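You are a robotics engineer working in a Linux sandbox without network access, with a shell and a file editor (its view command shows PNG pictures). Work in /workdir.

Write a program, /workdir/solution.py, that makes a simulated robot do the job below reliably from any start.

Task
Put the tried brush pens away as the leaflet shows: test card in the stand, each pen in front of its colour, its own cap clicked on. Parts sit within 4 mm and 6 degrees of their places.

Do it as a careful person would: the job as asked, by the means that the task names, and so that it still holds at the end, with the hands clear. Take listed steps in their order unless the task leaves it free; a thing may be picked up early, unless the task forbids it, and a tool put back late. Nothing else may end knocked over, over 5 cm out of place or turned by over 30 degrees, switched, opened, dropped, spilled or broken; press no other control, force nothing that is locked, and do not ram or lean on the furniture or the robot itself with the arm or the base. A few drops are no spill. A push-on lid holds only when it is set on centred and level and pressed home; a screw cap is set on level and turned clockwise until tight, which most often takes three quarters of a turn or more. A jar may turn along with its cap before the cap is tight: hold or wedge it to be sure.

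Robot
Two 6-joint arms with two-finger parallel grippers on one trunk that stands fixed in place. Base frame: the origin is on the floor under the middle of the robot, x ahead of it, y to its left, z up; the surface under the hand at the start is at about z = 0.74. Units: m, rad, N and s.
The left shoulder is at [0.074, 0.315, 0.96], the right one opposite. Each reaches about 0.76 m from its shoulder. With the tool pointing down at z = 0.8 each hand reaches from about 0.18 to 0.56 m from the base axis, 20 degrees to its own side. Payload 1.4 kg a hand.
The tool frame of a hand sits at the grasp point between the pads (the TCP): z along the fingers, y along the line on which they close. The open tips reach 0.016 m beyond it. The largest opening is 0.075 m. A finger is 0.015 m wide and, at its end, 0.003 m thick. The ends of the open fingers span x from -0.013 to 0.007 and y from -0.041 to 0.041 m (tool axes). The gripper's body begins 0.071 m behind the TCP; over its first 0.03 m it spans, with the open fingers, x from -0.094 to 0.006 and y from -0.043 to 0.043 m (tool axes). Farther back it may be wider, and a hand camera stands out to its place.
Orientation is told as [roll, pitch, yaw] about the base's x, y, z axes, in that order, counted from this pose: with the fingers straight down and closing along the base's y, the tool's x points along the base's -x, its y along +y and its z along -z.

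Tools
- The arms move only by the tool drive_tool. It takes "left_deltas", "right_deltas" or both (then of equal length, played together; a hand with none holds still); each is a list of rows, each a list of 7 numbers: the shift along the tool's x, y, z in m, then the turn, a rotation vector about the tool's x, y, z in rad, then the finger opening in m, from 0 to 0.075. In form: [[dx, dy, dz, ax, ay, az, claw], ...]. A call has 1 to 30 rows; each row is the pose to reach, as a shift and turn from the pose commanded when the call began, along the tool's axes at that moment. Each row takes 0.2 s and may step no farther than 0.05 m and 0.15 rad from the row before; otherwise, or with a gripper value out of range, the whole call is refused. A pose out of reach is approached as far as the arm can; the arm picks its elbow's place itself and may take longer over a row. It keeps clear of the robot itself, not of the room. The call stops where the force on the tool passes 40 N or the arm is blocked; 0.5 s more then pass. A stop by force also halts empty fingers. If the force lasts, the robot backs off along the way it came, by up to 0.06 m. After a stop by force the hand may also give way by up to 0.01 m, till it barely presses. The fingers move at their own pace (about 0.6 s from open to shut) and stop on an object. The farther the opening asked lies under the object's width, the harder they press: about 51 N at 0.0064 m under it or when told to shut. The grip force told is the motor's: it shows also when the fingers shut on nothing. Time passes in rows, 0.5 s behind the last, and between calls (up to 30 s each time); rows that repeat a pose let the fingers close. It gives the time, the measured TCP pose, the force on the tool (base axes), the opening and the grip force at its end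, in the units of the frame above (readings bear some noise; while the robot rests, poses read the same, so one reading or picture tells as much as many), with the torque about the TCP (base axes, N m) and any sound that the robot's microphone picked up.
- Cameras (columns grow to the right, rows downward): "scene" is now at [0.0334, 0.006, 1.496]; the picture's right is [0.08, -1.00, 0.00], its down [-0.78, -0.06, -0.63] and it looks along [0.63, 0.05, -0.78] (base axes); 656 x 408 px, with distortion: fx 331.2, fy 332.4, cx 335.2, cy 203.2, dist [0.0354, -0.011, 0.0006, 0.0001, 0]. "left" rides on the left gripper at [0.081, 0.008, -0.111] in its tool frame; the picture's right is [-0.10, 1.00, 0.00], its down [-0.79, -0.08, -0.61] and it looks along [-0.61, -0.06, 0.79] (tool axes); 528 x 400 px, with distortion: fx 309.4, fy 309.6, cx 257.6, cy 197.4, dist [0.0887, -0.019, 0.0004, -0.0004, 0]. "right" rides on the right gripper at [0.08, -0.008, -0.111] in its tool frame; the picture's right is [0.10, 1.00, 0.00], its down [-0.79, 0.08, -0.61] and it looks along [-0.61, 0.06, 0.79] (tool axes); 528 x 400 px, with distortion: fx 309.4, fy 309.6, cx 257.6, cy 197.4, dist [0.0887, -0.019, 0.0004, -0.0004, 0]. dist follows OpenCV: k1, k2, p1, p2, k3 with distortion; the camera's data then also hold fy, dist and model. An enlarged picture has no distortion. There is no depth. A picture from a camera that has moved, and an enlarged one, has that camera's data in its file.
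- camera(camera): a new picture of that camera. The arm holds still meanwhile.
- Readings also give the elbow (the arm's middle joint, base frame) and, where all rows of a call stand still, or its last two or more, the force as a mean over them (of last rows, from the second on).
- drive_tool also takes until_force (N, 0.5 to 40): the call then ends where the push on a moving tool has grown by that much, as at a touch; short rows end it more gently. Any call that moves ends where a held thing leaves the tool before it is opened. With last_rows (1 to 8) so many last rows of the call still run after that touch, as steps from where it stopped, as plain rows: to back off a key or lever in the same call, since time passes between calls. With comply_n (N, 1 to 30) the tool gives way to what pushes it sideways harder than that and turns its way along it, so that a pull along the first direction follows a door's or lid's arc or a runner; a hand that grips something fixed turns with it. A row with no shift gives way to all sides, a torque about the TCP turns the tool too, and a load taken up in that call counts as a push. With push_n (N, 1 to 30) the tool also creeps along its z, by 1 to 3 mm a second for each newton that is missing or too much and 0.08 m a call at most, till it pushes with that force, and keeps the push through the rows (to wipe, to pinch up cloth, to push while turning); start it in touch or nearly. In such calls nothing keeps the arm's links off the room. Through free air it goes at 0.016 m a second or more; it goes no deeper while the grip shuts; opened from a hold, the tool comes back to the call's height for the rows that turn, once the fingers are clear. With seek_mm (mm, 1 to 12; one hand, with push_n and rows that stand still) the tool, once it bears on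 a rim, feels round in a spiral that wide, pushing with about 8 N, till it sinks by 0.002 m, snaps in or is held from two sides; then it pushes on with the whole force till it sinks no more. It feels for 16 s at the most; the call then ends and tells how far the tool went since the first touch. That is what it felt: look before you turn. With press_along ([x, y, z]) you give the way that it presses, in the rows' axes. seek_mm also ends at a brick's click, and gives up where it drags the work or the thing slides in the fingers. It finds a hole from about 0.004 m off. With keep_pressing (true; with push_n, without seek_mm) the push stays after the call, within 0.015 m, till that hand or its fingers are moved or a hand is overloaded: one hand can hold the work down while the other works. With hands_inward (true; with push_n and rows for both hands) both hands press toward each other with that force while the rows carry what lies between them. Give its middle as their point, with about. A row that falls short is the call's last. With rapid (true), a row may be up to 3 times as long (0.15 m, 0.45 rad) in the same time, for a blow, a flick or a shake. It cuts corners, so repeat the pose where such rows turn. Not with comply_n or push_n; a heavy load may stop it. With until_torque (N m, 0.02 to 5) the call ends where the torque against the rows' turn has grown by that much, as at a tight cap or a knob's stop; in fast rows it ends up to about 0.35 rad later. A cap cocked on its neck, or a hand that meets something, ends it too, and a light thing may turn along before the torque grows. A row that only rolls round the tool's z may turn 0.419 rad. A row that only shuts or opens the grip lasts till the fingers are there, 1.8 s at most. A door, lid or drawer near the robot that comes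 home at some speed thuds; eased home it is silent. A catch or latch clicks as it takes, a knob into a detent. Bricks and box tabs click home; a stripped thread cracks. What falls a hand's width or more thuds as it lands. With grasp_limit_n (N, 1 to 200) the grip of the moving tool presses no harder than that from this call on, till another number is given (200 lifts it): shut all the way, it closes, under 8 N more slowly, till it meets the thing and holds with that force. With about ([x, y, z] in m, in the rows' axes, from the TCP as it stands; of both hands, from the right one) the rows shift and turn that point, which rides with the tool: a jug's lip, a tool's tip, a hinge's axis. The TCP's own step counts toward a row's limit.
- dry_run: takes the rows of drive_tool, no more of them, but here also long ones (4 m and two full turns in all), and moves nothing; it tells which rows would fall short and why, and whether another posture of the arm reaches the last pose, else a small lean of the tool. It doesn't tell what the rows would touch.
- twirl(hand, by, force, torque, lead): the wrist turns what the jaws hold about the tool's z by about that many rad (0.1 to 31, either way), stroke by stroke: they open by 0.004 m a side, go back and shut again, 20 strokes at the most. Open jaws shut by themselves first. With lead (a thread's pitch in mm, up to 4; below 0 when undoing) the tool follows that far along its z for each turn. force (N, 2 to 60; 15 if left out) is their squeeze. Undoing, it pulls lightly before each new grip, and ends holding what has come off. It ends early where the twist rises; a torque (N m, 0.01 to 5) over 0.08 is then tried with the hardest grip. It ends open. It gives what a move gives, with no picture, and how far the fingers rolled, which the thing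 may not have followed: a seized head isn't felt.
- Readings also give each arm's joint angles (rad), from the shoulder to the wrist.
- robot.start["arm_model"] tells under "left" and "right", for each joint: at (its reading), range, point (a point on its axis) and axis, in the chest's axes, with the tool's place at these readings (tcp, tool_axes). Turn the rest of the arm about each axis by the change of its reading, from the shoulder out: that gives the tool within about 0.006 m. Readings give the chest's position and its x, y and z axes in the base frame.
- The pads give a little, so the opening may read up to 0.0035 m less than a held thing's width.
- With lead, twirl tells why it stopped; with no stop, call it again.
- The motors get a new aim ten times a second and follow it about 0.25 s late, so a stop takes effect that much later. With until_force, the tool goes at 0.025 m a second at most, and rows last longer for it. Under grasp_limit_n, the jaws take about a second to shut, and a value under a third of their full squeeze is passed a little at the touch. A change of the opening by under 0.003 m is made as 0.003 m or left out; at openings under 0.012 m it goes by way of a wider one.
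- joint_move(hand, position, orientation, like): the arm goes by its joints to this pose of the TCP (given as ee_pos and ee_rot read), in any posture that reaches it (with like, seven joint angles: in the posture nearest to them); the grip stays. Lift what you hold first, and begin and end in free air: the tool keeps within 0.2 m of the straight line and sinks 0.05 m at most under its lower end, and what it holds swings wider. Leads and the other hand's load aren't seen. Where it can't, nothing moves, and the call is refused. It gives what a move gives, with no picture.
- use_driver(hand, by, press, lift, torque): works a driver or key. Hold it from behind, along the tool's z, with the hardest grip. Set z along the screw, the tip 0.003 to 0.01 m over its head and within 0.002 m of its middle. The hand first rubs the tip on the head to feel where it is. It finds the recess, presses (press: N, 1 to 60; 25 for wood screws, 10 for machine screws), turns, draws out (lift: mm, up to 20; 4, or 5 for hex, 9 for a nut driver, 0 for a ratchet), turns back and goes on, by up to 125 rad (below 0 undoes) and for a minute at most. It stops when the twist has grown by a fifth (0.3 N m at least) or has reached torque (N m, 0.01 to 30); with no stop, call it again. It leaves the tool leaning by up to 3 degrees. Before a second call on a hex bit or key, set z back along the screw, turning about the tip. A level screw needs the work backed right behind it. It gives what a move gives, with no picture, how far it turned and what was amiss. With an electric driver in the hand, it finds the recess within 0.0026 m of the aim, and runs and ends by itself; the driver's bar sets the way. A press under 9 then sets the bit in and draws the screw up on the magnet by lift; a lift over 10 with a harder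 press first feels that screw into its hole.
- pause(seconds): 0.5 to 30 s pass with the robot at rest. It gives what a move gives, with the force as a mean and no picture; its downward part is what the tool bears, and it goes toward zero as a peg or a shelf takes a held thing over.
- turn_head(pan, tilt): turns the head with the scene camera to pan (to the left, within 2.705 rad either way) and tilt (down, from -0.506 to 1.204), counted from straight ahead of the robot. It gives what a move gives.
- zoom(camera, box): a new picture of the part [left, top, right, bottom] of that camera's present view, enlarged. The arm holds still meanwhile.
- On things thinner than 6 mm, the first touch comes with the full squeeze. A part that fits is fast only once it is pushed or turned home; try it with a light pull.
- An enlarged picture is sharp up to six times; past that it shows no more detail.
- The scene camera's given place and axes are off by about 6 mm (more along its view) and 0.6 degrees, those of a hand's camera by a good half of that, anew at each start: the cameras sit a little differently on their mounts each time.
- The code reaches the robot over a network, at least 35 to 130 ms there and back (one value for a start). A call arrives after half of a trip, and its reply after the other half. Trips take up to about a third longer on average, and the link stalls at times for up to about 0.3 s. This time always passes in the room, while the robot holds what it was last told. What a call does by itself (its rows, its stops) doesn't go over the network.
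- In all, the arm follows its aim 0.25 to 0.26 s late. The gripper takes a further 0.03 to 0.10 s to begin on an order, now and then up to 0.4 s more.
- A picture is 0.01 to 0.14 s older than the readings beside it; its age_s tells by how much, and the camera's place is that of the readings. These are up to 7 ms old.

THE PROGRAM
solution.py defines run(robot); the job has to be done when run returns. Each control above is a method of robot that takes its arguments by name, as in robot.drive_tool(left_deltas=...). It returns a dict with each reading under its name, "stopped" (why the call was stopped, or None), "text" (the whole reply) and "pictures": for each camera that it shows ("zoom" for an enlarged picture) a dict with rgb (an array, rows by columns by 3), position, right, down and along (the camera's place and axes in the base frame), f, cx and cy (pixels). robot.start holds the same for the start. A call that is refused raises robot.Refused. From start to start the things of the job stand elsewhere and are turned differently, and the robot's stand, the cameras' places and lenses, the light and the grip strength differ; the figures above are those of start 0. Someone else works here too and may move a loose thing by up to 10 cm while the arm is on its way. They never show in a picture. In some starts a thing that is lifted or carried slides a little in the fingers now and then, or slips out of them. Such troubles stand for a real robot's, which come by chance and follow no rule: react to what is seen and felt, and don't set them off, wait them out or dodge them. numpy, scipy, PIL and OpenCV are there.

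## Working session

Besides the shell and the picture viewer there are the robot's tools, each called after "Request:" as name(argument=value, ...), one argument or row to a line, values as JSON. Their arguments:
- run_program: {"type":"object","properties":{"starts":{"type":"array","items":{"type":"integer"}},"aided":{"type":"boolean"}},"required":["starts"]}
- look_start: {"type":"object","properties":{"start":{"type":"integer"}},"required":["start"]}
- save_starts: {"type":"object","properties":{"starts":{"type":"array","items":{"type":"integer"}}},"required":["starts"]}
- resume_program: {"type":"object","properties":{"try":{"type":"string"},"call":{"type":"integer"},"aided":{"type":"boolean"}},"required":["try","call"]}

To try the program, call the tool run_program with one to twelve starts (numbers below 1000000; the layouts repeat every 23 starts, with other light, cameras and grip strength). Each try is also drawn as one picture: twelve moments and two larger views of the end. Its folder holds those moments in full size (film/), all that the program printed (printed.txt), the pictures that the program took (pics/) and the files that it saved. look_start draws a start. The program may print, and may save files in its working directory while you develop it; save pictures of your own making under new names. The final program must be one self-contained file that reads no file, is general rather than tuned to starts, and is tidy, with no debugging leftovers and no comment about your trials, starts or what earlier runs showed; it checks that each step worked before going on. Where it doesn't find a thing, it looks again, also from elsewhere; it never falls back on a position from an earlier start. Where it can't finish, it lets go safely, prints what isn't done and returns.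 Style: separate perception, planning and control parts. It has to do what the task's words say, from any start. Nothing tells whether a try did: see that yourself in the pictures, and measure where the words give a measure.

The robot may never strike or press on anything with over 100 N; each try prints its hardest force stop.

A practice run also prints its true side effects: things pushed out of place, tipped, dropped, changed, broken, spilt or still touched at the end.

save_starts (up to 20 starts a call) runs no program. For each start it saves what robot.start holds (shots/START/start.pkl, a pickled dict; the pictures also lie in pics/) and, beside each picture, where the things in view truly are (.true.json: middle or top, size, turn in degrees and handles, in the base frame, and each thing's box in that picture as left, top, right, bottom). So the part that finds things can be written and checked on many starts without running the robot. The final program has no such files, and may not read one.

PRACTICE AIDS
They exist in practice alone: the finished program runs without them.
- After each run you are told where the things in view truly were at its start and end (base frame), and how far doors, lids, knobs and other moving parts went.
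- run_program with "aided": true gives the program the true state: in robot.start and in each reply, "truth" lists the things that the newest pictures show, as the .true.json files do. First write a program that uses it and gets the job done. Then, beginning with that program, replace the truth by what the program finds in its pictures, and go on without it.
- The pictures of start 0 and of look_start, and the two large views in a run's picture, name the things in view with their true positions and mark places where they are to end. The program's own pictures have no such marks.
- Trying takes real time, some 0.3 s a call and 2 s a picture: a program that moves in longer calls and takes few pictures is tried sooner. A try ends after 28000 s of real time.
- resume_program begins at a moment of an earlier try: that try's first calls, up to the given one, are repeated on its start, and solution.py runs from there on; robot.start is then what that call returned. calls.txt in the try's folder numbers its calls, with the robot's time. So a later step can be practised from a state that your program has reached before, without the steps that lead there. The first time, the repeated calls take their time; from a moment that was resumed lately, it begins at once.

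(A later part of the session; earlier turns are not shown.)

```bash
cd /workdir && cat parts/20_vision.py
```

```text
# =============================================================================
# Perception
# =============================================================================

# Hue, half the range of hues (degrees) and least saturation.
COLOURS = {"red": (0, 13, 0.50), "orange": (24, 9, 0.68), "yellow": (50, 14, 0.57),
           "green": (120, 42, 0.38), "blue": (226, 14, 0.45), "purple": (278, 32, 0.38)}
WOOD = (38, 17, 0.32)


def project_with_lens(lens, points):
    """Pixels of points, given in the camera's frame, in its plain picture."""
    xy = points[..., :2] / np.maximum(points[..., 2:], 1e-3)
    r2 = np.minimum(dot(xy, xy), 2.0)[..., None]
    xy = xy * (1 + lens["dist"][0] * r2 + lens["dist"][1] * r2 ** 2)
    return xy * [lens["f"], lens["fy"]] + [lens["cx"], lens["cy"]]


class View:
    """An enlarged, white-balanced picture, with its camera's pose in the world.

    The screen is the shape of what is known to stand in the way.
    """

    def __init__(self, picture, frame, white=(1.0, 1.0, 1.0), screen=Shape(), camera="scene"):
        self.f = picture["f"]
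        self.centre = np.array([picture["cx"], picture["cy"]])
        self.rgb = cv2.GaussianBlur(picture["rgb"].astype(np.float32), (0, 0), 0.8) / np.float32(white) / 255
        self.size = np.array(self.rgb.shape[1::-1])
        self.frame = frame
        self.screen = screen
        self.camera = camera
        self.tints = {}

    @property
    def eye(self):
        return self.frame[:3, 3]

    def local(self, points):
        return (points - self.eye) @ self.frame[:3, :3]

    def project(self, points):
        local = self.local(points)
        return local[..., :2] / np.maximum(local[..., 2:], 1e-3) * self.f + self.centre

    def pixels_per_metre(self, points):
        return self.f / np.maximum(self.local(points)[..., 2], 1e-3)

    def ray(self, pixels):
        xy = (np.asarray(pixels) - self.centre) / self.f
        return unit(np.concatenate([xy, np.ones(xy.shape[:-1] + (1,))], -1) @ self.frame[:3, :3].T)

    def at_height(self, pixels, z):
        ray = self.ray(pixels)
        return self.eye + ray * ((z - self.eye[2]) / ray[..., 2:])

    def holds(self, pixels, border=2.0):
        return ((pixels > border) & (pixels < self.size - 1 - border)).all(-1)

    def shows(self, points, margin=0.001):
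        """Which points lie in the picture and not behind the screen."""
        return (self.holds(self.project(points)) & (self.local(points)[:, 2] > 0.02)
                & ~self.screen.hides(self.eye, points, margin))

    def sample(self, pixels, image=None):
        """Values of the picture at an array (rows, columns, 2) of pixels."""
        pixels = np.asarray(pixels, np.float32)
        return cv2.remap(self.rgb if image is None else image, pixels[..., 0], pixels[..., 1],
                         cv2.INTER_LINEAR,
                         borderMode=cv2.BORDER_REPLICATE if image is None else cv2.BORDER_CONSTANT)

    def tint(self, colour):
        """How surely each pixel has a colour, "any" of them, or that of "wood"."""
        if colour == "any":
            return np.max([self.tint(name) for name in COLOURS], axis=0)
        if colour not in self.tints:
            middle, half, least = WOOD if colour == "wood" else COLOURS[colour]
            hue, saturation, value = cv2.split(cv2.cvtColor(self.rgb, cv2.COLOR_RGB2HSV))
            off = abs((hue - middle + 180) % 360 - 180)
            self.tints[colour] = (np.clip((half - off) / 4 + 0.5, 0, 1) * np.clip(value / 0.04 - 1.5, 0, 1)
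                                  * np.clip((saturation - least) / 0.08 + 0.5, 0, 1))
        return self.tints[colour]

    def filled(self, colour, point):
        """The tint with gaps closed that are as small as the white marks on a part at a point."""
        size = 2 * int(np.clip(0.0035 * self.pixels_per_metre(point), 1, 15)) + 1
        if (colour, size) not in self.tints:
            brush = cv2.getStructuringElement(cv2.MORPH_ELLIPSE, (size, size))
            self.tints[colour, size] = cv2.morphologyEx(self.tint(colour), cv2.MORPH_CLOSE, brush)
        return self.tints[colour, size]


def white_of(pictures):
    """A camera's colour cast, from the bright, pale parts of its pictures."""
    rgb = np.vstack([p["rgb"][::4, ::4].reshape(-1, 3) for p in pictures]).astype(float) + 1
    level = rgb.mean(1)
    usable = rgb[(level > np.percentile(level, 45)) & (rgb.max(1) < 250)]
    if len(usable) < 200:
        usable = rgb[level > np.percentile(level, 45)]
    white = np.median(usable / usable.mean(1, keepdims=True), axis=0)
    return white * np.percentile(level, 75) / 200


# ---- fitting outlines to edges

def profiles(view, pixels, normals, reach, image=None):
    """The picture along each outward normal, every half pixel, and the offsets."""
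    offsets = np.arange(-math.ceil(reach + 6), math.ceil(reach + 6) + 0.1, 0.5)
    return view.sample(pixels[:, None] + offsets[:, None] * normals[:, None], image), offsets


def colour_steps(rgb):
    steps = np.zeros(rgb.shape[:2])
    steps[:, 2:-2] = norm(rgb[:, 4:] - rgb[:, :-4])
    return steps


def peak_of(strength, offsets):
    """Where each row is greatest, between samples, and the index there."""
    index = np.clip(strength.argmax(1), 1, len(offsets) - 2)
    rows = np.arange(len(index))
    a, b, c = (strength[rows, index + k] for k in (-1, 0, 1))
    shift = np.clip((a - c) / np.minimum(2 * (a - 2 * b + c), -1e-9), -1, 1)
    return offsets[index] + shift * (offsets[1] - offsets[0]), index


def beside(values, index, shift):
    return values[np.arange(len(index)), np.clip(index + shift, 0, values.shape[1] - 1)]


def dark_edges(view, pixels, normals, reach):
    """The edges where something dark gives way to the stand's pale top."""
    rgb, offsets = profiles(view, pixels, normals, reach.max())
    grey = rgb.mean(-1)
    rise = np.zeros_like(grey)
    rise[:, 2:-2] = grey[:, 4:] - grey[:, :-4]
    found, index = peak_of(rise * (abs(offsets) <= reach[:, None] + 0.5), offsets)
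    inner, outer = beside(grey, index, -3), beside(rgb, index, 5)
    pale = (outer.min(1) > 0.6 * outer.max(1)) & (outer.mean(1) > 0.35)
    return found, pale & (inner < 0.87 * outer.mean(1)) & (abs(found) <= reach + 0.5)


def any_edges(view, pixels, normals, reach):
    """The strongest change of colour along each normal."""
    rgb, offsets = profiles(view, pixels, normals, reach.max())
    steps = colour_steps(rgb)
    found, index = peak_of(steps * (abs(offsets) <= reach[:, None] + 0.5), offsets)
    return found, (beside(steps, index, 0) > 0.04) & (abs(found) <= reach)


def edges_of(colour):
    """A finder of the edges where a colour ends."""

    def find(view, pixels, normals, reach):
        rgb, offsets = profiles(view, pixels, normals, reach.max())
        tint = profiles(view, pixels, normals, reach.max(), view.tint(colour))[0]
        sums = np.cumsum(tint, 1)
        fall = np.zeros_like(tint)
        fall[:, 8:-8] = (2 * sums[:, 8:-8] - sums[:, :-16] - sums[:, 16:]) / 8
        nearness = np.clip(1 - 0.3 * (offsets / (reach[:, None] + 1.5)) ** 2, 0, 1)
        rough, index = peak_of(fall * nearness * (abs(offsets) <= reach[:, None] + 1.5), offsets)
        window = abs(offsets - rough[:, None] - 0.7) <= 2.3
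        found = peak_of(colour_steps(rgb) * window, offsets)[0]
        return found, (beside(fall, index, 0) > 0.4) & (abs(found) <= reach + 1)

    return find


class Fit:
    """The result of fit_outline: parameters, their covariance, and the edges that agree."""

    def __init__(self, x, covariance, agree, sought):
        self.x, self.covariance, self.agree, self.sought = x, covariance, agree, sought

    @property
    def support(self):
        return sum(a.sum() for a in self.agree) / max(1, sum(s.sum() for s in self.sought))

    @property
    def count(self):
        return int(sum(a.sum() for a in self.agree))


def fit_outline(views, outline, find_edges, spread, reaches, noise=0.0002, start=0.0):
    """Fit parameters x, known to be zero within a spread, so that an outline meets edges.

    outline(x, view) gives points, a second point along the outline for each, one inside it,
    and which of them to seek. The search narrows through the reaches (in metres).
    """
    spread = np.asarray(spread, float)
    x, prior = np.zeros(len(spread)) + start, np.diag(1 / spread ** 2)
    hessian, agree, sought = prior, [], []
    for reach in reaches:
        terms, sought = [], []
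        for view in views:
            points, onward, inside, wanted = outline(x, view)
            pixels, scale = view.project(points), view.pixels_per_metre(points)
            normals = unit(view.project(onward) - pixels)[:, ::-1] * [1, -1]
            normals *= np.where(dot(normals, view.project(inside) - pixels) > 0, -1, 1)[:, None]
            wanted = wanted & view.shows(points)
            found, valid = np.zeros(len(points)), np.zeros(len(points), bool)
            if wanted.any():
                found[wanted], valid[wanted] = find_edges(
                    view, pixels[wanted], normals[wanted], np.clip(reach * scale[wanted], 1.5, 60))
            terms.append((view, normals, dot(pixels, normals) + found, valid, scale))
            sought.append(wanted)

        def misses(at):
            return np.concatenate([(dot(view.project(outline(at, view)[0]), normals) - edge) / scale
                                   for view, normals, edge, _, scale in terms])

        valid = np.concatenate([term[3] for term in terms])
        sigma = noise + 0.35 / np.concatenate([term[4] for term in terms])
        miss = misses(x)
        steps = np.diag(np.minimum(spread, 1e-3) * 0.02)
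        slopes = np.stack([(misses(x + step) - miss) / step.sum() for step in steps], 1)
        change = np.zeros(len(x))
        for tolerance in (reach, reach / 2, reach / 4, reach / 6):
            weight = valid / (1 + ((miss + slopes @ change) / np.maximum(tolerance, 1.5 * sigma)) ** 2) ** 2
            weight = weight / (2 * sigma) ** 2
            hessian = prior + slopes.T @ (slopes * weight[:, None])
            change = -np.linalg.solve(hessian, prior @ x + slopes.T @ (weight * miss))
        x = x + change
        good = valid & (abs(miss + slopes @ change) < 2 * sigma)
        agree = np.split(good, np.cumsum([len(s) for s in sought])[:-1])
    return Fit(x, np.linalg.inv(hessian), agree, sought)


# ---- the stand

SLOT, BORDER = 6, 7


def stand_outline():
    """Edges on the stand's top: points, onward points, inside points, and to what each
    belongs (a hole's number, SLOT or BORDER)."""
    angles = np.linspace(0, 2 * math.pi, 20, endpoint=False)
    ring = np.c_[np.cos(angles), np.sin(angles), 0 * angles]
    pieces = [(hole + HOLE_RADIUS * ring, ring, i) for i, hole in enumerate(HOLES)]
    for x, side, owner in ((SLOT_X - SLOT_WIDTH / 2, -1, SLOT), (SLOT_X + SLOT_WIDTH / 2, 1, SLOT),
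                           (STAND_FRONT, -1, BORDER), (STAND_BACK, 1, BORDER)):
        pieces.append((np.linspace([x, -0.121, 0], [x, 0.121, 0], 30), [[side, 0, 0]] * 30, owner))
    for side in (-1, 1):
        y = side * STAND_LENGTH / 2
        pieces.append((np.linspace([-0.012, y, 0], [0.047, y, 0], 10), [[0, side, 0]] * 10, BORDER))
    points, outward = (np.vstack([piece[i] for piece in pieces]) for i in (0, 1))
    owners = np.concatenate([[owner] * len(piece) for piece, _, owner in pieces])
    return (points, points + 1e-4 * np.cross(UP, outward), points - 1e-3 * outward), owners


STAND_EDGES, STAND_OWNERS = stand_outline()


def find_holes(view, low, high):
    """The pixels of the six holes, left to right, sought between two corners; or None."""
    step = 0.001
    x, y = np.meshgrid(np.arange(low[0], high[0], step), np.arange(low[1], high[1], step), indexing="ij")
    ground = np.stack([x, y, np.full(x.shape, STAND_Z)], -1)
    grey = cv2.GaussianBlur(view.sample(view.project(ground)).mean(-1), (0, 0), 1.0)
    around = cv2.morphologyEx(grey, cv2.MORPH_CLOSE, cv2.getStructuringElement(cv2.MORPH_ELLIPSE, (25, 25)))
    dark = cv2.morphologyEx((grey < 0.74 * around).astype(np.uint8), cv2.MORPH_OPEN, np.ones((5, 5)))
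    _, _, stats, centres = cv2.connectedComponentsWithStats(dark)
    round_ones = ((stats[:, 4] > 50) & (stats[:, 2:4].max(1) < 25)
                  & (stats[:, 4] > 0.55 * stats[:, 2] * stats[:, 3]))
    spots = np.asarray(low) + step * centres[round_ones][:, ::-1]
    best, least = None, 0.005
    for first, last in itertools.permutations(spots, 2):
        span = first - last
        if 0.165 < span[1] < 0.265 and abs(span[0]) < 0.7 * span[1]:
            distances = norm(np.linspace(first, last, 6)[:, None] - spots)
            if distances.min(1).max() < least:
                best, least = spots[distances.argmin(1)], distances.min(1).max()
    return None if best is None else view.project(np.c_[best, np.full(6, STAND_Z)])


def register_on_stand(view, stand, shift, turn, reaches):
    """Correct a view's pose, known to a shift and a turn, by the stand's edges.

    The holes and the slot are sought first, then the border too. Returns the last fit.
    """
    given = view.frame

    def outline(x, _):
        seen = given @ inverse(given @ nudge(x)) @ stand
        return [place(seen, points) for points in STAND_EDGES] + [wanted]

    spread = [shift] * 3 + [turn] * 3
    wanted = STAND_OWNERS != BORDER
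    fit = fit_outline([view], outline, dark_edges, spread, reaches, noise=0.00005)
    wanted = np.ones_like(wanted)
    fit = fit_outline([view], outline, any_edges, spread, (0.0012, 0.0008), noise=0.00005, start=fit.x)
    view.frame = given @ nudge(fit.x)
    return fit


def sight_stand(view, stand):
    """The pose of a roughly known camera from the whole stand, and its covariance; or None."""
    pixels = find_holes(view, stand[:2, 3] - [0.12, 0.22], stand[:2, 3] + [0.12, 0.22])
    if pixels is None:
        return None
    rough, spread = view.frame, np.array([0.012] * 3 + [0.06] * 3)

    def misses(x):
        view.frame = rough @ nudge(x * spread)
        return np.r_[(view.project(place(stand, HOLES)) - pixels).ravel(), x]

    view.frame = rough @ nudge(least_squares(misses, np.zeros(6)).x * spread)
    fit = register_on_stand(view, stand, 0.03, 0.15, (0.006, 0.004, 0.002, 0.0015))
    return (view.frame, fit.covariance) if fit.count > 170 else None


def locate_stand(view):
    """The stand's level pose in a view of the head camera, or None."""
    pixels = find_holes(view, (0.3, -0.5), (0.9, 0.5))
    if pixels is None:
        return None
    holes = view.at_height(pixels, STAND_Z)
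    along = holes[0] - holes[-1]
    return pose(about(2, math.atan2(-along[0], along[1])), holes.mean(0))


def calibrate(arm, sightings):
    """Fit an arm's errors to sightings: joint readings, camera pose and its covariance.

    Returns each sighting's remaining miss in standard deviations.
    """
    joints, frames, covariances = (np.array(part) for part in zip(*sightings))
    wobble = np.diag(np.array([0.0006] * 3 + [0.002] * 3) ** 2)
    whiten = np.linalg.inv(np.linalg.cholesky(covariances + wobble))

    def misses(x):
        arm.errors = Arm.USUAL_ERRORS + x * Arm.ERROR_SPREAD
        miss = gap(np.eye(4), inverse(frames) @ arm.camera(joints))
        return np.r_[(whiten @ miss[..., None]).ravel(), x]

    start = (arm.errors - Arm.USUAL_ERRORS) / Arm.ERROR_SPREAD
    x = least_squares(misses, start, max_nfev=15).x
    x = least_squares(misses, x, loss="soft_l1", f_scale=2.5, max_nfev=15).x
    return np.sqrt((misses(x)[:-len(x)].reshape(-1, 6) ** 2).mean(1))
```

```bash
cd /workdir && cat parts/25_things.py parts/30_paths.py
```

```text
# ---- pens, caps and the card
#
# A pen's frame lies at its butt and a cap's at its mouth, with z up as they end in the stand.
# The card's lies in the middle of its lower edge, with z up and x out of its back.

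class Cylinder:
    """A pen or a cap: a coloured body, maybe with a thinner point on it."""

    def __init__(self, name, radius, body, length):
        self.name, self.radius, self.body, self.length = name, radius, body, length
        self.width = 2 * radius
        self.middle = np.array([0.0, 0.0, body / 2])
        self.corners = box_corners([-radius, -radius, 0], [radius, radius, length])
        self.shape = rod([0, 0, 0], [0, 0, body], radius)
        if length > body:
            self.shape += rod([0, 0, body], [0, 0, length], 0.004)

    def bearings(self, frames, view):
        """The axis, the way across it and the way toward the eye that is square to it."""
        axis = frames[..., :3, 2]
        toward = unit(across(view.eye - frames[..., :3, 3], axis))
        return axis, np.cross(axis, toward), toward

    def probes(self, frames, view):
        """Points that should show the colour, and points just outside that should not."""
        axis, side, _ = (v[:, None] for v in self.bearings(frames, view))
        base, r = frames[:, None, :3, 3], self.radius
        along = np.linspace(0.004, self.body - 0.004, 8)[:, None]
        inner = [base + along * axis + share * r * side for share in (-0.65, 0.0, 0.65)]
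        outer = [base + along * axis + share * r * side for share in (-1.4, 1.4)]
        for end, sign in ((base, -1), (base + self.body * axis, 1)):
            sight = unit(view.eye - end)
            onward, bulge = sign * unit(across(axis, sight)), r * abs(dot(axis, sight))[..., None]
            shares = np.array([-0.35, -0.12, 0.12, 0.35])[:, None]
            inner.append(end + (bulge - 0.002) * onward + shares * r * side)
            outer.append(end + (bulge + 0.0025) * onward + shares * r * side)
        return np.concatenate(inner, 1), np.concatenate(outer, 1)

    def outline(self, frame, view):
        """The body's outline as the view shows it, in the form that fit_outline takes."""
        axis, side, toward = self.bearings(frame, view)
        line = frame[:3, 3] + np.linspace(0.003, self.body - 0.003, int(self.body / 0.002))[:, None] * axis
        lean = self.radius / norm(across(view.eye - line[0], axis))
        points = [line + self.radius * (sign * math.sqrt(max(0, 1 - lean ** 2)) * side + lean * toward)
                  for sign in (-1, 1)]
        onward, inside = [p + 1e-4 * axis for p in points], [line, line]
        angles = np.linspace(-1.1, 1.1, 11)[:, None]
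        for end, sign in ((frame[:3, 3], -1), (frame[:3, 3] + self.body * axis, 1)):
            bulge = -np.sign(dot(view.eye - end, sign * axis)) * toward
            for target, turned in ((points, angles), (onward, angles + 0.01)):
                target.append(end + (self.radius - 0.0003) * (np.cos(turned) * bulge + np.sin(turned) * side))
            inside.append(np.tile(end - sign * 0.01 * axis, (len(angles), 1)))
        points = np.vstack(points)
        return points, np.vstack(onward), np.vstack(inside), np.ones(len(points), bool)

    def marking(self, frame, view, colour):
        """How well the white marks and the point show where this way round has them."""
        _, side, toward = self.bearings(frame, view)

        def seen(low, high, depth):
            heights = np.linspace(low, high, 16)[:, None, None] * frame[:3, 2]
            angles = np.linspace(-0.6, 0.6, 5)[:, None]
            points = frame[:3, 3] + heights + depth * (np.cos(angles) * toward + np.sin(angles) * side)
            rgb = view.sample(view.project(points))
            shown = view.shows(points.reshape(-1, 3)).reshape(points.shape[:2])
            paleness = rgb.min(-1) / np.maximum(rgb.max(-1), 0.01)
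            return paleness * shown, view.sample(view.project(points), view.tint(colour)) * shown

        if self.length == self.body:
            ring = np.median(seen(0.001, 0.012, self.radius)[0], axis=1)
            return ring[3:12].max() - max(ring[:5].min(), ring[9:].min())
        return (seen(0.06, 0.09, self.radius)[0].mean()
                + seen(self.length - 0.013, self.length - 0.004, 0.001)[1].mean())

    def reversed(self, frame):
        return frame @ pose(about(0, math.pi), [0, 0, self.body])


class Card:
    """The test card, known by its six squares of colour."""

    name = "card"
    width = CARD_THICKNESS
    SQUARE, SQUARE_Z = 0.032, 0.082
    middle = np.array([0.0, 0.0, CARD_HEIGHT / 2])
    corners = box_corners([-width / 2, -CARD_LENGTH / 2, 0], [width / 2, CARD_LENGTH / 2, CARD_HEIGHT])
    shape = block(corners[0], corners[-1], 0.01)
    squares = HOLES + [-width / 2, 0, SQUARE_Z]

    def __init__(self):
        half, shares = self.SQUARE / 2, np.linspace(-0.75, 0.75, 5)[:, None]
        ways = np.array([[0, 1, 0], [0, 0, 1], [0, -1, 0], [0, 0, -1]], float)
        sides = [(half * (out + shares * along), along, out) for out, along in zip(ways, np.roll(ways, 1, 0))]
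        self.edges = [np.vstack([square + points + step for square in self.squares for points, step in pairs])
                      for pairs in ([(p, 0) for p, _, _ in sides], [(p, 1e-4 * along) for p, along, _ in sides],
                                    [(p, -1e-3 * out) for p, _, out in sides])]
        self.inner = (self.squares[:, None] + 0.65 * half * (ways + np.roll(ways, 1, 0))).reshape(-1, 3)
        self.outer = (self.squares[:, None] + 1.3 * half * ways).reshape(-1, 3)

    def probes(self, frames, view):
        return place(frames, self.inner), place(frames, self.outer)

    def outline(self, frame, view):
        facing = dot(unit(view.eye - place(frame, self.middle)), -frame[:3, 0]) > 0.15
        return [place(frame, points) for points in self.edges] + [np.full(len(self.edges[0]), facing)]

    def colours(self, frame, view):
        """The squares' colours from left to right; None unless each shows once."""
        pixels = view.project(place(frame, self.inner)).reshape(6, 4, 2)
        shares = np.array([view.sample(pixels, view.tint(name)).mean(1) for name in COLOURS])
        names = [list(COLOURS)[i] for i in shares.argmax(0)]
        return names if len(set(names)) == 6 and shares.max(0).min() > 0.3 else None


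PEN = Cylinder("pen", 0.007, 0.097, 0.132)
CAP = Cylinder("cap", 0.0075, 0.045, 0.045)
CARD = Card()


def likeness(views, kind, colour, frames):
    """How well a part at each frame fills its colour in the views; 1 at best."""
    total = 0.0
    for view in views:
        image = view.tint(colour) if kind is CARD else view.filled(colour, place(frames[0], kind.middle))
        inner, outer = (view.sample(view.project(points), image).mean(1) for points in kind.probes(frames, view))
        total = total + inner - outer
    return total / len(views)


class Guess:
    """A part's pose, with its spread in shift and turn about the axes of a pivot frame."""

    def __init__(self, frame, pivot, shift, turn):
        self.frame, self.pivot = frame, pivot
        self.spread = np.r_[np.broadcast_to(shift, 3), np.broadcast_to(turn, 3)]

    def moved(self, x):
        return self.pivot @ nudge(x) @ inverse(self.pivot) @ self.frame


def search(views, kind, colour, guess, random):
    """The move from a guess that makes a part fill its colour best."""
    mean, covariance = np.zeros(6), np.eye(6) * 1.5
    for _ in range(7):
        x = np.vstack([mean, random.multivariate_normal(mean, covariance, 700)])
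        score = likeness(views, kind, colour, guess.moved(x * guess.spread)) - 0.008 * dot(x, x)
        best = x[np.argsort(-score)[:40]]
        mean, covariance = best[:10].mean(0), 1.3 * np.cov(best.T) + 1e-4 * np.eye(6)
    return mean * guess.spread


def measure(views, kind, colour, guess, slack, random=None):
    """A part's pose from its edges in some views, and the Fit.

    Each view may be off sideways by its slack. With `random`, a wide search comes first.
    """
    start = np.zeros(6 + 2 * len(views))
    if random is not None:
        start[:6] = search(views, kind, colour, guess, random)

    def outline(x, view):
        i = 6 + 2 * views.index(view)
        return kind.outline(shifted(guess.moved(x[:6]), view.frame[:3, :2] @ x[i:i + 2]), view)

    fit = fit_outline(views, outline, edges_of(colour), np.r_[guess.spread, np.repeat(slack, 2)],
                      (0.004, 0.003, 0.002, 0.001), noise=0.0001, start=start)
    return guess.moved(fit.x[:6]), fit


def right_way_round(views, kind, colour, frame):
    """A cylinder's frame or its reverse, as its marks tell, and how plainly they tell."""
    lead = sum(kind.marking(frame, view, colour) - kind.marking(kind.reversed(frame), view, colour)
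               for view in views)
    return (frame if lead > 0 else kind.reversed(frame)), abs(lead)


def find_cylinders(view, kind, colour, screen):
    """Blobs that may be such a part on the table, best first: for each its likeness and
    its rough frames, lying and (for a cap) standing."""
    centre = view.at_height(view.size / 2, TABLE_Z)
    scale = view.pixels_per_metre(centre)
    mask = cv2.morphologyEx((view.filled(colour, centre) > 0.5).astype(np.uint8), cv2.MORPH_OPEN,
                            np.ones((int(0.003 * scale) + 1,) * 2))
    _, _, stats, centres = cv2.connectedComponentsWithStats(mask)
    lying = [(about(2, yaw)[:, 0], TABLE_Z + 0.014) for yaw in np.arange(24) * math.pi / 24]
    postures = [lying] if kind is PEN else [lying, [(UP, BOARD_Z + kind.body / 2)]]
    found = []
    for area, centre in zip(stats[1:, 4] / scale ** 2, centres[1:]):
        spot = view.at_height(centre, TABLE_Z + 0.015)
        if 0.15 < area / (kind.width * kind.body) < 1.9 and not screen.hides(view.eye, spot[None])[0]:
            best = []
            for ways in postures:
                frames = np.array([upright_on(axis, view.at_height(centre, z) - share * kind.body * axis)
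                                   for axis, z in ways for share in np.linspace(0.2, 0.8, 13)])
                scores = likeness([view], kind, colour, frames)
                best.append((scores.max(), frames[scores.argmax()]))
            best.sort(key=lambda item: -item[0])
            found.append((best[0][0], [frame for _, frame in best]))
    return sorted(found, key=lambda item: -item[0])


def lying_guess(kind, frame, shift, height):
    """A guess for a part that rests on something: loose sideways, firm in height and tilt."""
    pivot = pose(position=place(frame, kind.middle))
    return Guess(frame, pivot, [shift, shift, height], [0.04, 0.04, 0.15])


# ---- the things that stand about; their frames lie on the floor under their middles

BOARD_Z = 0.748


def match_upright(view, image, points, weights, low, high, step):
    """The frame (x, y and yaw between low and high) at which weighted points of a thing
    gather most from an image, and how much."""
    low, high = np.array(low, float), np.array(high, float)
    lever = norm(points[:, :2]).max()
    for size in (step, step / 3, step / 9):
        steps = np.array([size, size, size / lever])
        scale = view.pixels_per_metre(np.r_[(low + high)[:2] / 2, TABLE_Z])
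        blurred = cv2.GaussianBlur(image, (0, 0), max(0.4 * size * scale, 0.8))
        xs, ys, yaws = (np.arange(a, b + d / 2, d) for a, b, d in zip(low, high, steps))
        spots = np.array([[x, y, 0.0] for x in xs for y in ys])
        scores = np.array([view.sample(view.project(spots[:, None] + points @ about(2, yaw).T), blurred) @ weights
                           for yaw in yaws])
        i, j = np.unravel_index(scores.argmax(), scores.shape)
        best = np.r_[spots[j, :2], yaws[i]]
        low, high = best - 1.4 * steps, best + 1.4 * steps
    return pose(about(2, best[2]), np.r_[best[:2], 0.0]), scores.max()


def weighted(inner, outer):
    return np.vstack([inner, outer]), np.r_[np.full(len(inner), 1 / len(inner)), np.full(len(outer), -1 / len(outer))]


def rectangle(half_x, half_y, z):
    corners = np.array([[-half_x, -half_y, z], [half_x, -half_y, z], [half_x, half_y, z], [-half_x, half_y, z]])
    return np.vstack([np.linspace(a, b, 8, endpoint=False) for a, b in zip(corners, np.roll(corners, 1, 0))])


def find_board(view, half_x, half_y, z, low, high):
    """The frame of a wooden board of a known size, and its likeness."""
    image = np.maximum(view.tint("wood"), 0.5 * view.tint("any"))
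    inner = np.vstack([rectangle(half_x - 0.004, half_y - 0.004, z), rectangle(half_x / 2, half_y / 2, z)[::2]])
    points, weights = weighted(inner, rectangle(half_x + 0.005, half_y + 0.005, z - 0.003))
    return match_upright(view, image, points, weights, [*low, -1.6], [*high, 1.6], 0.012)


def find_card(view, low, high):
    """The rough frame of the card standing in its rest, and its likeness."""
    raised = pose(position=[0, 0, CARD_REST_Z])
    points, weights = weighted(place(raised, CARD.inner), place(raised, CARD.outer))
    frame, score = match_upright(view, view.tint("any"), points, weights, [*low, -1.1], [*high, 1.1], 0.008)
    return frame @ raised, score


CARD_REST_Z = 0.746


# =============================================================================
# Planning
# =============================================================================

FREE_GAP = 0.022
ROOM = (Shape(hull(box_corners([-0.5, -1.5, 0.5], [1.5, 1.5, TABLE_Z])))
        + Shape(hull(box_corners([-0.3, -0.19, 0.6], [0.11, 0.19, 1.8])))
        + Shape(hull(box_corners([-0.5, 0.76, 0.5], [1.5, 1.5, 2.0])))
        + Shape(hull(box_corners([-0.5, -1.5, 0.5], [1.5, -0.76, 2.0]))))


def clearance(arm, q, shape, obstacles, reach=0.03):
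    """The gap from an arm, with a shape on its tool, to the obstacles."""
    return np.minimum(shape.clearance(arm.tool(q), obstacles, reach), link_clearance(arm, q, obstacles))


def travel_between(a, b):
    """About how far the gripper's parts move between two tool poses."""
    step = gap(a, b)
    return norm(step[..., :3]) + 0.12 * norm(step[..., 3:])


def joint_distance(a, b):
    return norm((a - b) * [0.45, 0.45, 0.4, 0.24, 0.17, 0.1])


def find_path(arm, start, goal, shape, obstacles, random):
    """Joint waypoints from start to goal that keep clear, less so near a tight end."""
    ends = arm.tool(np.array([start, goal]))
    end_gaps = clearance(arm, np.array([start, goal]), shape, obstacles)

    def is_clear(q):
        away = travel_between(ends[:, None], arm.tool(q))
        wanted = np.minimum((end_gaps[:, None] + 0.25 * away).min(0), FREE_GAP)
        return clearance(arm, q, shape, obstacles) > wanted - 0.002

    def passes(a, b):
        return is_clear(np.linspace(a, b, 3 + int(joint_distance(a, b) / 0.012))).all()

    if passes(start, goal):
        return [start, goal]
    backed = [shifted(end, up * UP - back * end[:3, 2]) for end in ends
              for up in (0.0, 0.03, 0.07, 0.14) for back in (0.0, 0.04, 0.1) if up + back > 0]
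    vias, room = arm.solve(np.array(backed))
    drawn = start + random.random((120, 1)) * (goal - start) + random.normal(0, 0.3, (120, 6))
    drawn = np.clip(drawn - [0, 0.15, 0, 0, 0, 0], Arm.LOW + 0.12, Arm.HIGH - 0.12)
    nodes = np.vstack([vias[room > 0.03], drawn])
    nodes = np.vstack([start, goal, nodes[is_clear(nodes)][:70]])
    lengths, proven = joint_distance(nodes[:, None], nodes) + 0.05, set()
    for _ in range(400):
        before = dijkstra(lengths, indices=0, return_predecessors=True)[1]
        if before[1] < 0:
            break
        route = [1]
        for _ in nodes:
            if route[0] != 0:
                route.insert(0, before[route[0]])
        for a, b in zip(route, route[1:]):
            if (a, b) not in proven and not passes(nodes[a], nodes[b]):
                lengths[a, b] = lengths[b, a] = np.inf
                break
            proven.add((a, b))
        else:
            return list(nodes[route])
    raise Setback("no clear way for the %s hand" % arm.hand)


def looking_at(arm, target, eyes, rolls, rise):
    """Tool poses that put the hand's camera at the eyes, with the target `rise` rad above
    the picture's middle, where the fingers don't hide it."""
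    sight = target - eyes
    yaw, dip = np.arctan2(sight[:, 1], sight[:, 0]), np.arctan2(-sight[:, 2], norm(sight[:, :2]))
    level = about(2, yaw) @ about(1, dip) @ about(0, rolls) @ axes([0, 1, 0], [0, 0, 1], [1, 0, 0])
    return pose(level @ about(0, -rise), eyes) @ inverse(arm.mount)


def viewpoints(arm, lens, points, shape, obstacles, random, distances, least_gap, count=1500):
    """Joints at which the hand's camera sees all the points, clear of the obstacles."""
    target = points.mean(0)
    bearing = math.atan2(*(arm.origin - target)[1::-1]) + random.uniform(-1.4, 1.4, count)
    height = random.uniform(0.5, 1.5, count)
    toward = np.c_[np.cos(bearing) * np.cos(height), np.sin(bearing) * np.cos(height), np.sin(height)]
    eyes = target + toward * random.uniform(*distances, (count, 1))
    tools = looking_at(arm, target, eyes, random.uniform(-2.2, 2.2, count), random.uniform(0.0, 0.45, count))
    q, room = arm.solve(tools)
    q, tools = q[room > 0.12], tools[room > 0.12]
    pixels = project_with_lens(lens, place(inverse(tools @ arm.mount), points))
    size = np.array(lens["rgb"].shape[1::-1])
    inside = ((pixels > 25) & (pixels < size - 25)).all((1, 2))
    q, local = q[inside], place(inverse(tools[inside]), points)
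    hidden = shape.hides(arm.mount[:3, 3], local.reshape(-1, 3), 0.004).reshape(local.shape[:2])
    q = q[~hidden.any(1)]
    return q[clearance(arm, q, shape, obstacles, least_gap + 0.005) > least_gap]


def most_telling(arm, taken, options, stand):
    """The option whose sighting of the stand adds most to those taken about the arm's errors."""
    q, kept = np.vstack([np.reshape(taken, (-1, 6)), options]), arm.errors
    stands = inverse(arm.camera(q)) @ stand
    slopes = []
    for step in np.diag(Arm.ERROR_SPREAD) * 0.01:
        arm.errors = kept + step
        slopes.append(gap(stand, arm.camera(q) @ stands) / 0.01)
    arm.errors = kept
    slopes = np.stack(slopes, -1) / np.array([0.0006] * 3 + [0.003] * 3)[:, None]
    known, new = slopes[:len(taken)].reshape(-1, len(kept)), slopes[len(taken):]
    unknown = np.linalg.inv(np.eye(len(kept)) + known.T @ known)
    return int(np.argmax(np.linalg.slogdet(np.eye(6) + new @ unknown @ np.swapaxes(new, 1, 2))[1]))
```

```bash
cd /workdir && cat parts/40_control.py parts/50_setup.py src/dev.py lib.py e5.py t11.py
```

```text
# =============================================================================
# Control
# =============================================================================

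ROW_TIME, ROW_SHIFT, ROW_TURN, CALL_ROWS = 0.2, 0.046, 0.14, 30
WIDE_OPEN = 0.075
WRIST_LEAD = np.array([0.0, 0.0, 0.0, 0.15, 0.15, 0.15])


def timed_rows(arm, waypoints, speed):
    """Joints every ROW_TIME along some waypoints, easing in and out; the slower wrist leads."""
    waypoints = np.asarray(waypoints)
    dense = np.vstack([np.linspace(a, b, 8, endpoint=False) for a, b in zip(waypoints, waypoints[1:])]
                      + [waypoints[-1]])
    tools = arm.read_pose(dense)
    steps = gap(tools[:-1], tools[1:])
    way = np.r_[0, np.cumsum(np.maximum(norm(steps[:, :3]), norm(steps[:, 3:]) / 3) + 1e-9)]
    ramp = min(0.7, max(0.2, way[-1] / speed))
    duration = max(way[-1] / speed + ramp, 2 * ramp)
    clock = np.linspace(0, duration, 100)
    done = np.cumsum(np.minimum(np.minimum(clock, duration - clock) / ramp, 1.0))
    times = np.arange(1, math.ceil(duration / ROW_TIME) + 1) * ROW_TIME
    return np.stack([np.interp(np.interp(times + lead, clock, done / done[-1] * way[-1]), way, dense[:, i])
                     for i, lead in enumerate(WRIST_LEAD)], 1)


class Hand:
    """One arm with its gripper: what it reads, what it was told and where it should be."""

    def __init__(self, rig, name):
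        self.rig, self.name, self.arm = rig, name, Arm(name)
        self.read(rig.robot.start)
        self.command, self.goal = self.joints, self.joints
        self.command_known = False
        self.opening = WIDE_OPEN
        self.heading = np.zeros(6)
        self.lags = [[band] * 3 for band in (0.003, 0.004, 0.003, 0.010, 0.010, 0.010)]
        self.load = None

    def read(self, reply):
        self.joints = self.arm.joints_in(reply)
        self.width = reply[self.name + "_width"]
        self.force = np.array(reply[self.name + "_ft_force"])

    @property
    def tool(self):
        return self.arm.tool(self.joints)

    @property
    def dead_band(self):
        """How far each joint stops short of its command, as lately seen."""
        return np.array([np.median(lags[-15:]) for lags in self.lags])

    def send(self, rows, **options):
        """Command rows of joints; tells why the robot stopped, or None."""
        steps = gap(*(self.arm.read_pose(q) for q in (np.vstack([self.command, rows[:-1]]), rows)))
        counts = np.ceil(np.maximum(norm(steps[:, :3]) / ROW_SHIFT, norm(steps[:, 3:]) / ROW_TURN) + 1e-9)
        rows = np.vstack([np.linspace(a, b, int(count) + 1)[1:]
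                          for a, b, count in zip([self.command, *rows], rows, counts)])
        first = 0
        for _ in rows:
            some = rows[first:first + CALL_ROWS]
            if not len(some):
                break
            deltas = gap(np.eye(4), inverse(self.arm.read_pose(self.command)) @ self.arm.read_pose(some))
            deltas = deltas[np.maximum.accumulate(norm(deltas[:, 3:])) < 2.6]
            table = [[*map(float, delta), float(self.opening)] for delta in deltas]
            reply = self.rig.call("drive_tool", **{self.name + "_deltas": table}, **options)
            first += len(deltas)
            self.command = rows[first - 1]
            if reply["stopped"] or "push_n" in options or "fell short" in reply["text"]:
                self.command, self.goal, self.command_known = self.joints, self.joints, False
                return reply["stopped"]
        return None

    def anchor(self):
        """Make the command known again, by a joint move on the spot."""
        tool = self.arm.read_pose(self.goal)
        self.rig.call("joint_move", hand=self.name, position=tool[:3, 3].tolist(),
                      orientation=Rotation.from_matrix(tool[:3, :3] @ TOOL_DOWN).as_euler("xyz").tolist(),
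                      like=self.arm.joint_list(self.goal))
        self.command, self.command_known = self.goal, True

    def follow(self, legs, speed, rest=4, **options):
        """Go along legs of joint waypoints, leading each joint by its dead band."""
        wanted = np.vstack([timed_rows(self.arm, leg, speed) for leg in legs])
        rows, band, last = [], self.dead_band, self.goal.copy()
        for q in wanted:
            moving = abs(q - last) > 0.0007
            self.heading = np.where(moving, np.sign(q - last), self.heading)
            last = np.where(moving, q, last)
            rows.append(q + self.heading * band)
        far = abs(wanted[-1] - legs[-1][0]) > 0.05
        self.goal = wanted[-1]
        stopped = self.send(np.array(rows + rows[-1:] * rest), **options)
        if stopped is None and rest >= 4:
            for i in np.flatnonzero(far):
                self.lags[i].append(np.clip((self.command - self.joints)[i] * self.heading[i], 0, 0.02))
        return stopped

    def line(self, tool):
        """Joint waypoints of the straight way from where the tool should be to a pose."""
        start = self.arm.tool(self.goal)
        shares = np.linspace(0, 1, 3 + int(travel_between(start, tool) / 0.01))
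        q, room = self.arm.solve(between(start, tool, shares))
        if room[1:].min() < min(room[0], 0.0) - 0.02:
            raise Setback("out of the %s hand's reach" % self.name)
        return np.vstack([self.goal, q[1:]])

    def glide(self, tool, speed=0.06, rest=4, **options):
        return self.follow([self.line(tool)], speed, rest, **options)

    def set_opening(self, opening, **options):
        self.opening = opening
        return self.send(np.array([self.command] * 2), **options)


class Rig:
    """The robot's two hands and three cameras."""

    def __init__(self, robot):
        self.robot = robot
        self.hands = {name: Hand(self, name) for name in HANDS}
        self.lenses = robot.start["pictures"]
        self.whites = {name: white_of([picture]) for name, picture in self.lenses.items()}
        self.head = picture_pose(self.lenses["scene"])
        self.head_error = np.eye(4)
        self.reply = robot.start

    def call(self, control, **arguments):
        try:
            self.reply = getattr(self.robot, control)(**arguments)
        except self.robot.Refused as refusal:
            raise Setback("%s was refused: %s" % (control, refusal))
        for hand in self.hands.values():
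            if hand.name + "_joint angles" in self.reply:
                hand.read(self.reply)
        return self.reply

    def other(self, hand):
        return self.hands["left" if hand.name == "right" else "right"]

    def camera_pose(self, camera):
        if camera == "scene":
            return self.head @ self.head_error
        return self.hands[camera].arm.camera(self.hands[camera].joints)

    def look(self, camera, points, margin=0.01):
        """A view of some points with a margin round them, as large as the camera gives it."""
        lens = self.lenses[camera]
        size = np.array(lens["rgb"].shape[1::-1])
        local = place(inverse(self.camera_pose(camera)), points)
        pixels = project_with_lens(lens, local)
        spare = margin * lens["f"] / max(local[:, 2].min(), 0.05)
        low, high = np.clip(pixels.min(0) - spare, 0, size), np.clip(pixels.max(0) + spare, 0, size)
        half = np.maximum((high - low) / 2, size / 12)
        middle = np.clip((low + high) / 2, half, size - half)
        box = [int(round(v)) for v in (*(middle - half), *(middle + half))]
        picture = self.call("zoom", camera=camera, box=box)["pictures"]["zoom"]
        screen = Shape()
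        for hand in self.hands.values():
            shape = gripper(hand.width).at(hand.tool)
            screen += shape if hand.name == camera else arm_shape(hand.arm, hand.joints, hand.width)
        return View(picture, self.camera_pose(camera), self.whites[camera], screen, camera)


# =============================================================================
# The job
# =============================================================================

STAND_CORNERS = box_corners([STAND_FRONT, -STAND_LENGTH / 2, 0], [STAND_BACK, STAND_LENGTH / 2, 0])[::2]


class Workplace:
    """The robot at its table: what stands where, and moving about between it."""

    def __init__(self, robot):
        self.rig = Rig(robot)
        self.random = np.random.default_rng(1)
        self.stand = None
        self.furniture = block([0.25, -0.7, TABLE_Z], [1.0, 0.7, 0.87], 1.0)

    def obstacles(self, hand):
        other = self.rig.other(hand)
        return ROOM + self.furniture + arm_shape(other.arm, other.joints, other.width)

    def carried(self, hand):
        return gripper(max(hand.width, hand.opening))

    def travel(self, hand, goal, rest=4):
        """Take a hand through free air to some joints."""
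        if not hand.command_known:
            hand.anchor()
        route = find_path(hand.arm, hand.goal, goal, self.carried(hand), self.obstacles(hand), self.random)
        stopped = hand.follow(list(zip(route, route[1:])), 0.2, rest)
        if stopped:
            raise Setback("the %s hand was stopped on its way: %s" % (hand.name, stopped))

    def park(self, hand):
        side = hand.arm.side
        self.travel(hand, hand.arm.solve(pointing([0.2, 0.52 * side, 1.0], 0.9 * side, math.pi / 2))[0], rest=0)

    def find_stand(self):
        rig = self.rig
        stand = locate_stand(rig.look("scene", box_corners([0.42, -0.3, STAND_Z], [0.78, 0.4, STAND_Z])))
        if stand is None:
            raise Setback("the stand is not in sight")
        view = rig.look("scene", place(stand, STAND_CORNERS), 0.02)
        register_on_stand(view, stand, 0.006, 0.01, (0.004, 0.003, 0.002))
        rig.head_error = inverse(rig.head) @ view.frame
        self.stand = stand
        self.furniture += block([0.1, -0.3, -0.04], [0.4, 0.3, 0.24], 0.03).at(stand)

    def calibrate_hand(self, hand):
        """Learn how an arm truly stands from its camera's sightings of the stand."""
        rig, arm = self.rig, hand.arm
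        corners = place(self.stand, STAND_CORNERS)
        outline = place(self.stand, np.vstack([HOLES, HOLES[1:5] + [SLOT_X, 0, 0]]))
        sightings = []
        for _ in range(16):
            options = viewpoints(arm, rig.lenses[hand.name], outline, self.carried(hand), self.obstacles(hand),
                                 self.random, (0.2, 0.4), 0.025 if len(sightings) > 1 else 0.045, 30000)
            if not len(options):
                continue
            self.travel(hand, options[most_telling(arm, [s[0] for s in sightings], options, self.stand)], rest=6)
            view = rig.look(hand.name, corners, 0.015 if len(sightings) > 1 else 0.05)
            sighting = sight_stand(view, self.stand)
            if sighting is not None:
                sightings.append((hand.joints, *sighting))
                calibrate(arm, sightings)
                if len(sightings) >= 7:
                    return
        raise Setback("the %s camera does not find the stand" % hand.name)


# ---- development only
import faulthandler, pickle, time, traceback, os
faulthandler.dump_traceback_later(WATCH, exit=True)
np.set_printoptions(precision=4, suppress=True, linewidth=170)
LOG = dict(views=[], calls=[], n=0)
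_call, _look = Rig.call, Rig.look
def call(self, control, **kw):
    LOG['n'] += 1
    t = time.time(); r = _call(self, control, **kw)
    LOG['calls'].append(dict(n=LOG['n'], control=control, kw=kw, real=time.time() - t, tag=LOG.get('tag'), r={k: v for k, v in r.items() if k != 'pictures'}))
    if 'pictures' in r and 'zoom' in r['pictures']: LOG['pic'] = {k: v for k, v in r['pictures']['zoom'].items() if k != 'rgb'}
    return r
def look(self, camera, points, margin=0.01):
    v = _look(self, camera, points, margin)
    LOG['views'].append(dict(n=LOG['n'], camera=camera, pic=LOG['pic'], frame=v.frame, white=self.whites[camera], screen=(v.screen.solids, v.screen.balls), tag=LOG.get('tag'),
                             joints={h.name: h.joints for h in self.hands.values()}, widths={h.name: h.width for h in self.hands.values()},
                             errors={h.name: h.arm.errors for h in self.hands.values()}, truth=self.reply.get('truth')))
    v.n = LOG['n']
    return v
Rig.call, Rig.look = call, look
def dump(): pickle.dump(LOG, open('log.pkl', 'wb'))
class _P(pickle.Pickler):
    def persistent_id(self, o):
        if isinstance(o, type) and globals().get(o.__name__) is o and o.__module__ == __name__: return o.__name__
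        for k in ('PEN', 'CAP', 'CARD'):
            if o is globals().get(k, self): return k
class _U(pickle.Unpickler):
    def persistent_load(self, k): return globals()[k]
def save_state(job, name):
    robot = job.rig.robot; job.rig.robot = None
    with open('state_%s.pkl' % name, 'wb') as f: _P(f).dump((job, LOG['n']))
    job.rig.robot = robot
    print('state', name, 'at call', LOG['n'])
def load_state(robot, path):
    job, LOG['n'] = _U(open(path, 'rb')).load(); job.rig.robot = robot
    return job
import glob,pickle,sys,json,time
for _f in sorted(glob.glob('/workdir/parts/*.py')): exec(compile(open(_f).read(),_f,'exec'))
np.set_printoptions(precision=4,suppress=True,linewidth=170)
from PIL import Image
def load_log(run):
    d=sorted(glob.glob('/workdir/runs/%s*'%run),key=len)[0];L=pickle.load(open(d+'/log.pkl','rb'));L['dir']=d;return L
def view_of(L,e):
    F=sorted(glob.glob(L['dir']+'/pics/*_zoom.png'),key=lambda f:int(f.split('/')[-1].split('_')[0]));f=F[[x['n'] for x in L['views']].index(e['n'])-len(L['views'])]
    v=View(dict(e['pic'],rgb=np.array(Image.open(f).convert('RGB'))),e['frame'],e['white'],Shape(*e['screen']),e['camera']);v.n=e['n'];return v
def show(views,marks=None,out='/tmp/m.png',cols=3,scale=0.8):
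    ims=[]
    for k,v in enumerate(views):
        im=np.ascontiguousarray((v.rgb*235).clip(0,255).astype('u1'))
        if marks:
            for P,c in marks(k,v):
                for p in v.project(np.reshape(P,(-1,3))):
                    if abs(p).max()<5000: cv2.circle(im,tuple((p*8).round().astype(int)),9,c,-1,cv2.LINE_AA,3)
        cv2.putText(im,str(getattr(v,'n',k)),(3,16),0,0.55,(255,0,255),1);ims.append(cv2.resize(im,None,fx=scale,fy=scale,interpolation=cv2.INTER_AREA))
    h=max(i.shape[0] for i in ims);w=max(i.shape[1] for i in ims);M=np.zeros((h*((len(ims)+cols-1)//cols),w*min(cols,len(ims)),3),'u1')
    for k,i in enumerate(ims): M[k//cols*h:k//cols*h+i.shape[0],k%cols*w:k%cols*w+i.shape[1]]=i
    cv2.imwrite(out,M[...,::-1])
import os
if os.path.exists('/tmp/m.png'): os.remove('/tmp/m.png')
def run(robot):
    job = Workplace(robot); rig = job.rig; t = time.time(); T = {}
    def note():
        for x in rig.reply.get('truth') or []: T[x['name']] = x
    try:
        for hand in rig.hands.values(): job.park(hand)
        job.find_stand(); LOG['stand'] = job.stand; note()
        LOG['tag'] = 'tile'
        for lo, hi in (((0.28, 0.0), (0.72, 0.62)), ((0.28, -0.5), (0.62, 0.12)), ((0.52, -0.56), (0.9, 0.05))):
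            rig.look('scene', box_corners([*lo, 0.74], [*hi, 0.8]), 0.0); note()
        LOG['tag'] = 'leaflet'
        rig.look('scene', place(job.stand, box_corners([0.15, -0.1, 0.05], [0.3, 0.1, 0.2])), 0.0); note()
        rig.look('scene', place(job.stand, box_corners([0.08, -0.28, -0.04], [0.25, 0.28, 0.1])), 0.0); note()
        groups = {k: np.array([x['centre'] for n, x in T.items() if k in n]) for k in ('brush', 'cap', 'test card')}
        groups['test card'] = groups['test card'] + np.array([[0, .1, 0], [0, -.1, 0]])
        LOG['tag'] = 'close'
        for k in groups: rig.look('scene', groups[k], 0.06); note()
        for hand in rig.hands.values():
            LOG['tag'] = 'cal'; job.calibrate_hand(hand)
            for k in (('brush',) if hand.name == 'left' else ('cap', 'test card')):
                LOG['tag'] = k
                for i in range(2):
                    P = groups[k] if k == 'test card' else groups[k][3 * i:3 * i + 3]
                    o = viewpoints(hand.arm, rig.lenses[hand.name], P, job.carried(hand), job.obstacles(hand), job.random, (0.2, 0.38), 0.02, 20000)
                    if len(o): job.travel(hand, o[np.argmin(joint_distance(o, hand.joints) - 0.0 * i)]); rig.look(hand.name, P, 0.07); note()
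            job.park(hand)
        save_state(job, 'cal')
        print(job.stand[:2, 3], round(time.time() - t))
    finally: LOG['truth'] = T; dump()
exec(open('lib.py').read())
import copy
SS=(0,1,3,5,6,10,19);rng=np.random.default_rng(0);R={'pen':[],'cap':[],'card':[]}
for s in SS:
    L=load_log('009_start%d'%s);T=L['truth'];stand=L['stand'];ts=pose(np.eye(3),np.array(T['pink pen stand']['centre'])+[-0.0178,0,0.02]);Wi=stand@inverse(ts)
    V={}
    for e in L['views']: V.setdefault(e['tag'],[]).append(view_of(L,e))
    for kind,cl,tag,nm in ((PEN,0,'brush','%s brush pen'),(CAP,1,'cap','%s pen cap')):
        for col in COLOURS:
            c=T[nm%col];F=find_cylinders(V['close'][cl],kind,col,Shape())
            if not F or (c['tilt']<45)!=(F[0][1][0][2,2]>.5): continue
            vs=[V['close'][cl]]+V[tag];f,fit=measure(vs,kind,col,lying_guess(kind,F[0][1][0],.004,.006),[.002,.001,.001],rng)
            if fit.support<0.75: continue
            f=shifted(f,place(Wi,c['centre'])*[0,0,1]-place(f,kind.middle)*[0,0,1]);g=Guess(f,pose(position=place(f,kind.middle)),[.004,.004,.0005],.02)
            def outline(x,v):
                k=copy.copy(kind);k.radius+=x[12];k.body+=x[13];i=6+2*vs.index(v);return k.outline(shifted(g.moved(x[:6]),v.frame[:3,:2]@x[i:i+2]),v)
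            r=fit_outline(vs,outline,edges_of(col),np.r_[g.spread,[.003]*6,.001,.003],(.006,.004,.002,.001,.001));R[kind.name].append(np.r_[r.x[12:]*1e3,r.support,c['tilt'],list(COLOURS).index(col)])
    c=T['pen test card'];f=Wi@pose(about(2,np.radians(c['yaw']+90))@about(1,np.radians(c['tilt'])),c['centre'])@pose(position=-CARD.middle);vs=[V['close'][2]]+V['test card'];g=Guess(f,pose(position=place(f,CARD.middle)),[.002,.002,.002],[.003,.03,.02])
    def outline(x,v):
        k=copy.copy(CARD);i=6+2*vs.index(v);P=np.array(CARD.edges).reshape(3,6,-1,3);S=CARD.squares[None,:,None];k.edges=(S*[1,1+x[14],1]+(P-S)*[1,1+x[12]/.032,1+x[13]/.032]).reshape(3,-1,3)
        return k.outline(shifted(g.moved(x[:6]),v.frame[:3,:2]@x[i:i+2]),v)
    r=fit_outline(vs,outline,edges_of('any'),np.r_[g.spread,[.002]*6,.002,.002,.01],(.006,.004,.002,.001,.001));R['card'].append(np.r_[r.x[12:]*1e3,r.x[:6]*1e3,r.support])
for k in ('pen','cap'):
    A=np.array(R[k]);print(k,len(A),np.median(A,0),A.std(0));print([np.median(A[A[:,4]==i,:2],0) for i in range(6)])
A=np.array(R['cap']);print(np.median(A[A[:,3]>45],0));print(np.array(R['card']).round(1))
# flat maps of the card and the leaflet
L=load_log('009_start5');T=L['truth'];stand=L['stand'];Wi=stand@inverse(pose(np.eye(3),np.array(T['pink pen stand']['centre'])+[-0.0178,0,0.02]));V={}
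for e in L['views']: V.setdefault(e['tag'],[]).append(view_of(L,e))
v=V['close'][2];f=find_card(v,(.6,-.45),(.85,-.2))[0];f=measure([v],CARD,'any',Guess(f,pose(position=place(f,CARD.middle)),[.004,.004,.001],[.003,.04,.05]),[.001])[0]
y,z=np.meshgrid(np.arange(.14,-.14,-.0004),np.arange(.14,-.02,-.0004));a=np.ascontiguousarray((v.sample(v.project(place(f,np.stack([0*y-.0015,y,z],-1))))*235).clip(0,255).astype('u1'));a[::25,::3]=0;a[::3,::25]=0
v=V['leaflet'][1];c=T['leaflet'];f=Wi@pose(about(2,np.radians(c['yaw']+90)),np.array(c['centre'])*[1,1,0]);y,z=np.meshgrid(np.arange(.25,-.25,-1/1400),np.arange(1.02,.72,-1/1400))
b=np.ascontiguousarray((v.sample(v.project(place(f,np.stack([(z-.873)*.193/.265,y,z],-1))))*235).clip(0,255).astype('u1'))[:,:700];b[::28,::4]=(255,0,0);b[::4,::70]=(255,0,0)
cv2.imwrite('/tmp/m.png',np.hstack([np.pad(a,((0,b.shape[0]-a.shape[0]),(0,0),(0,0))),b])[...,::-1])
```

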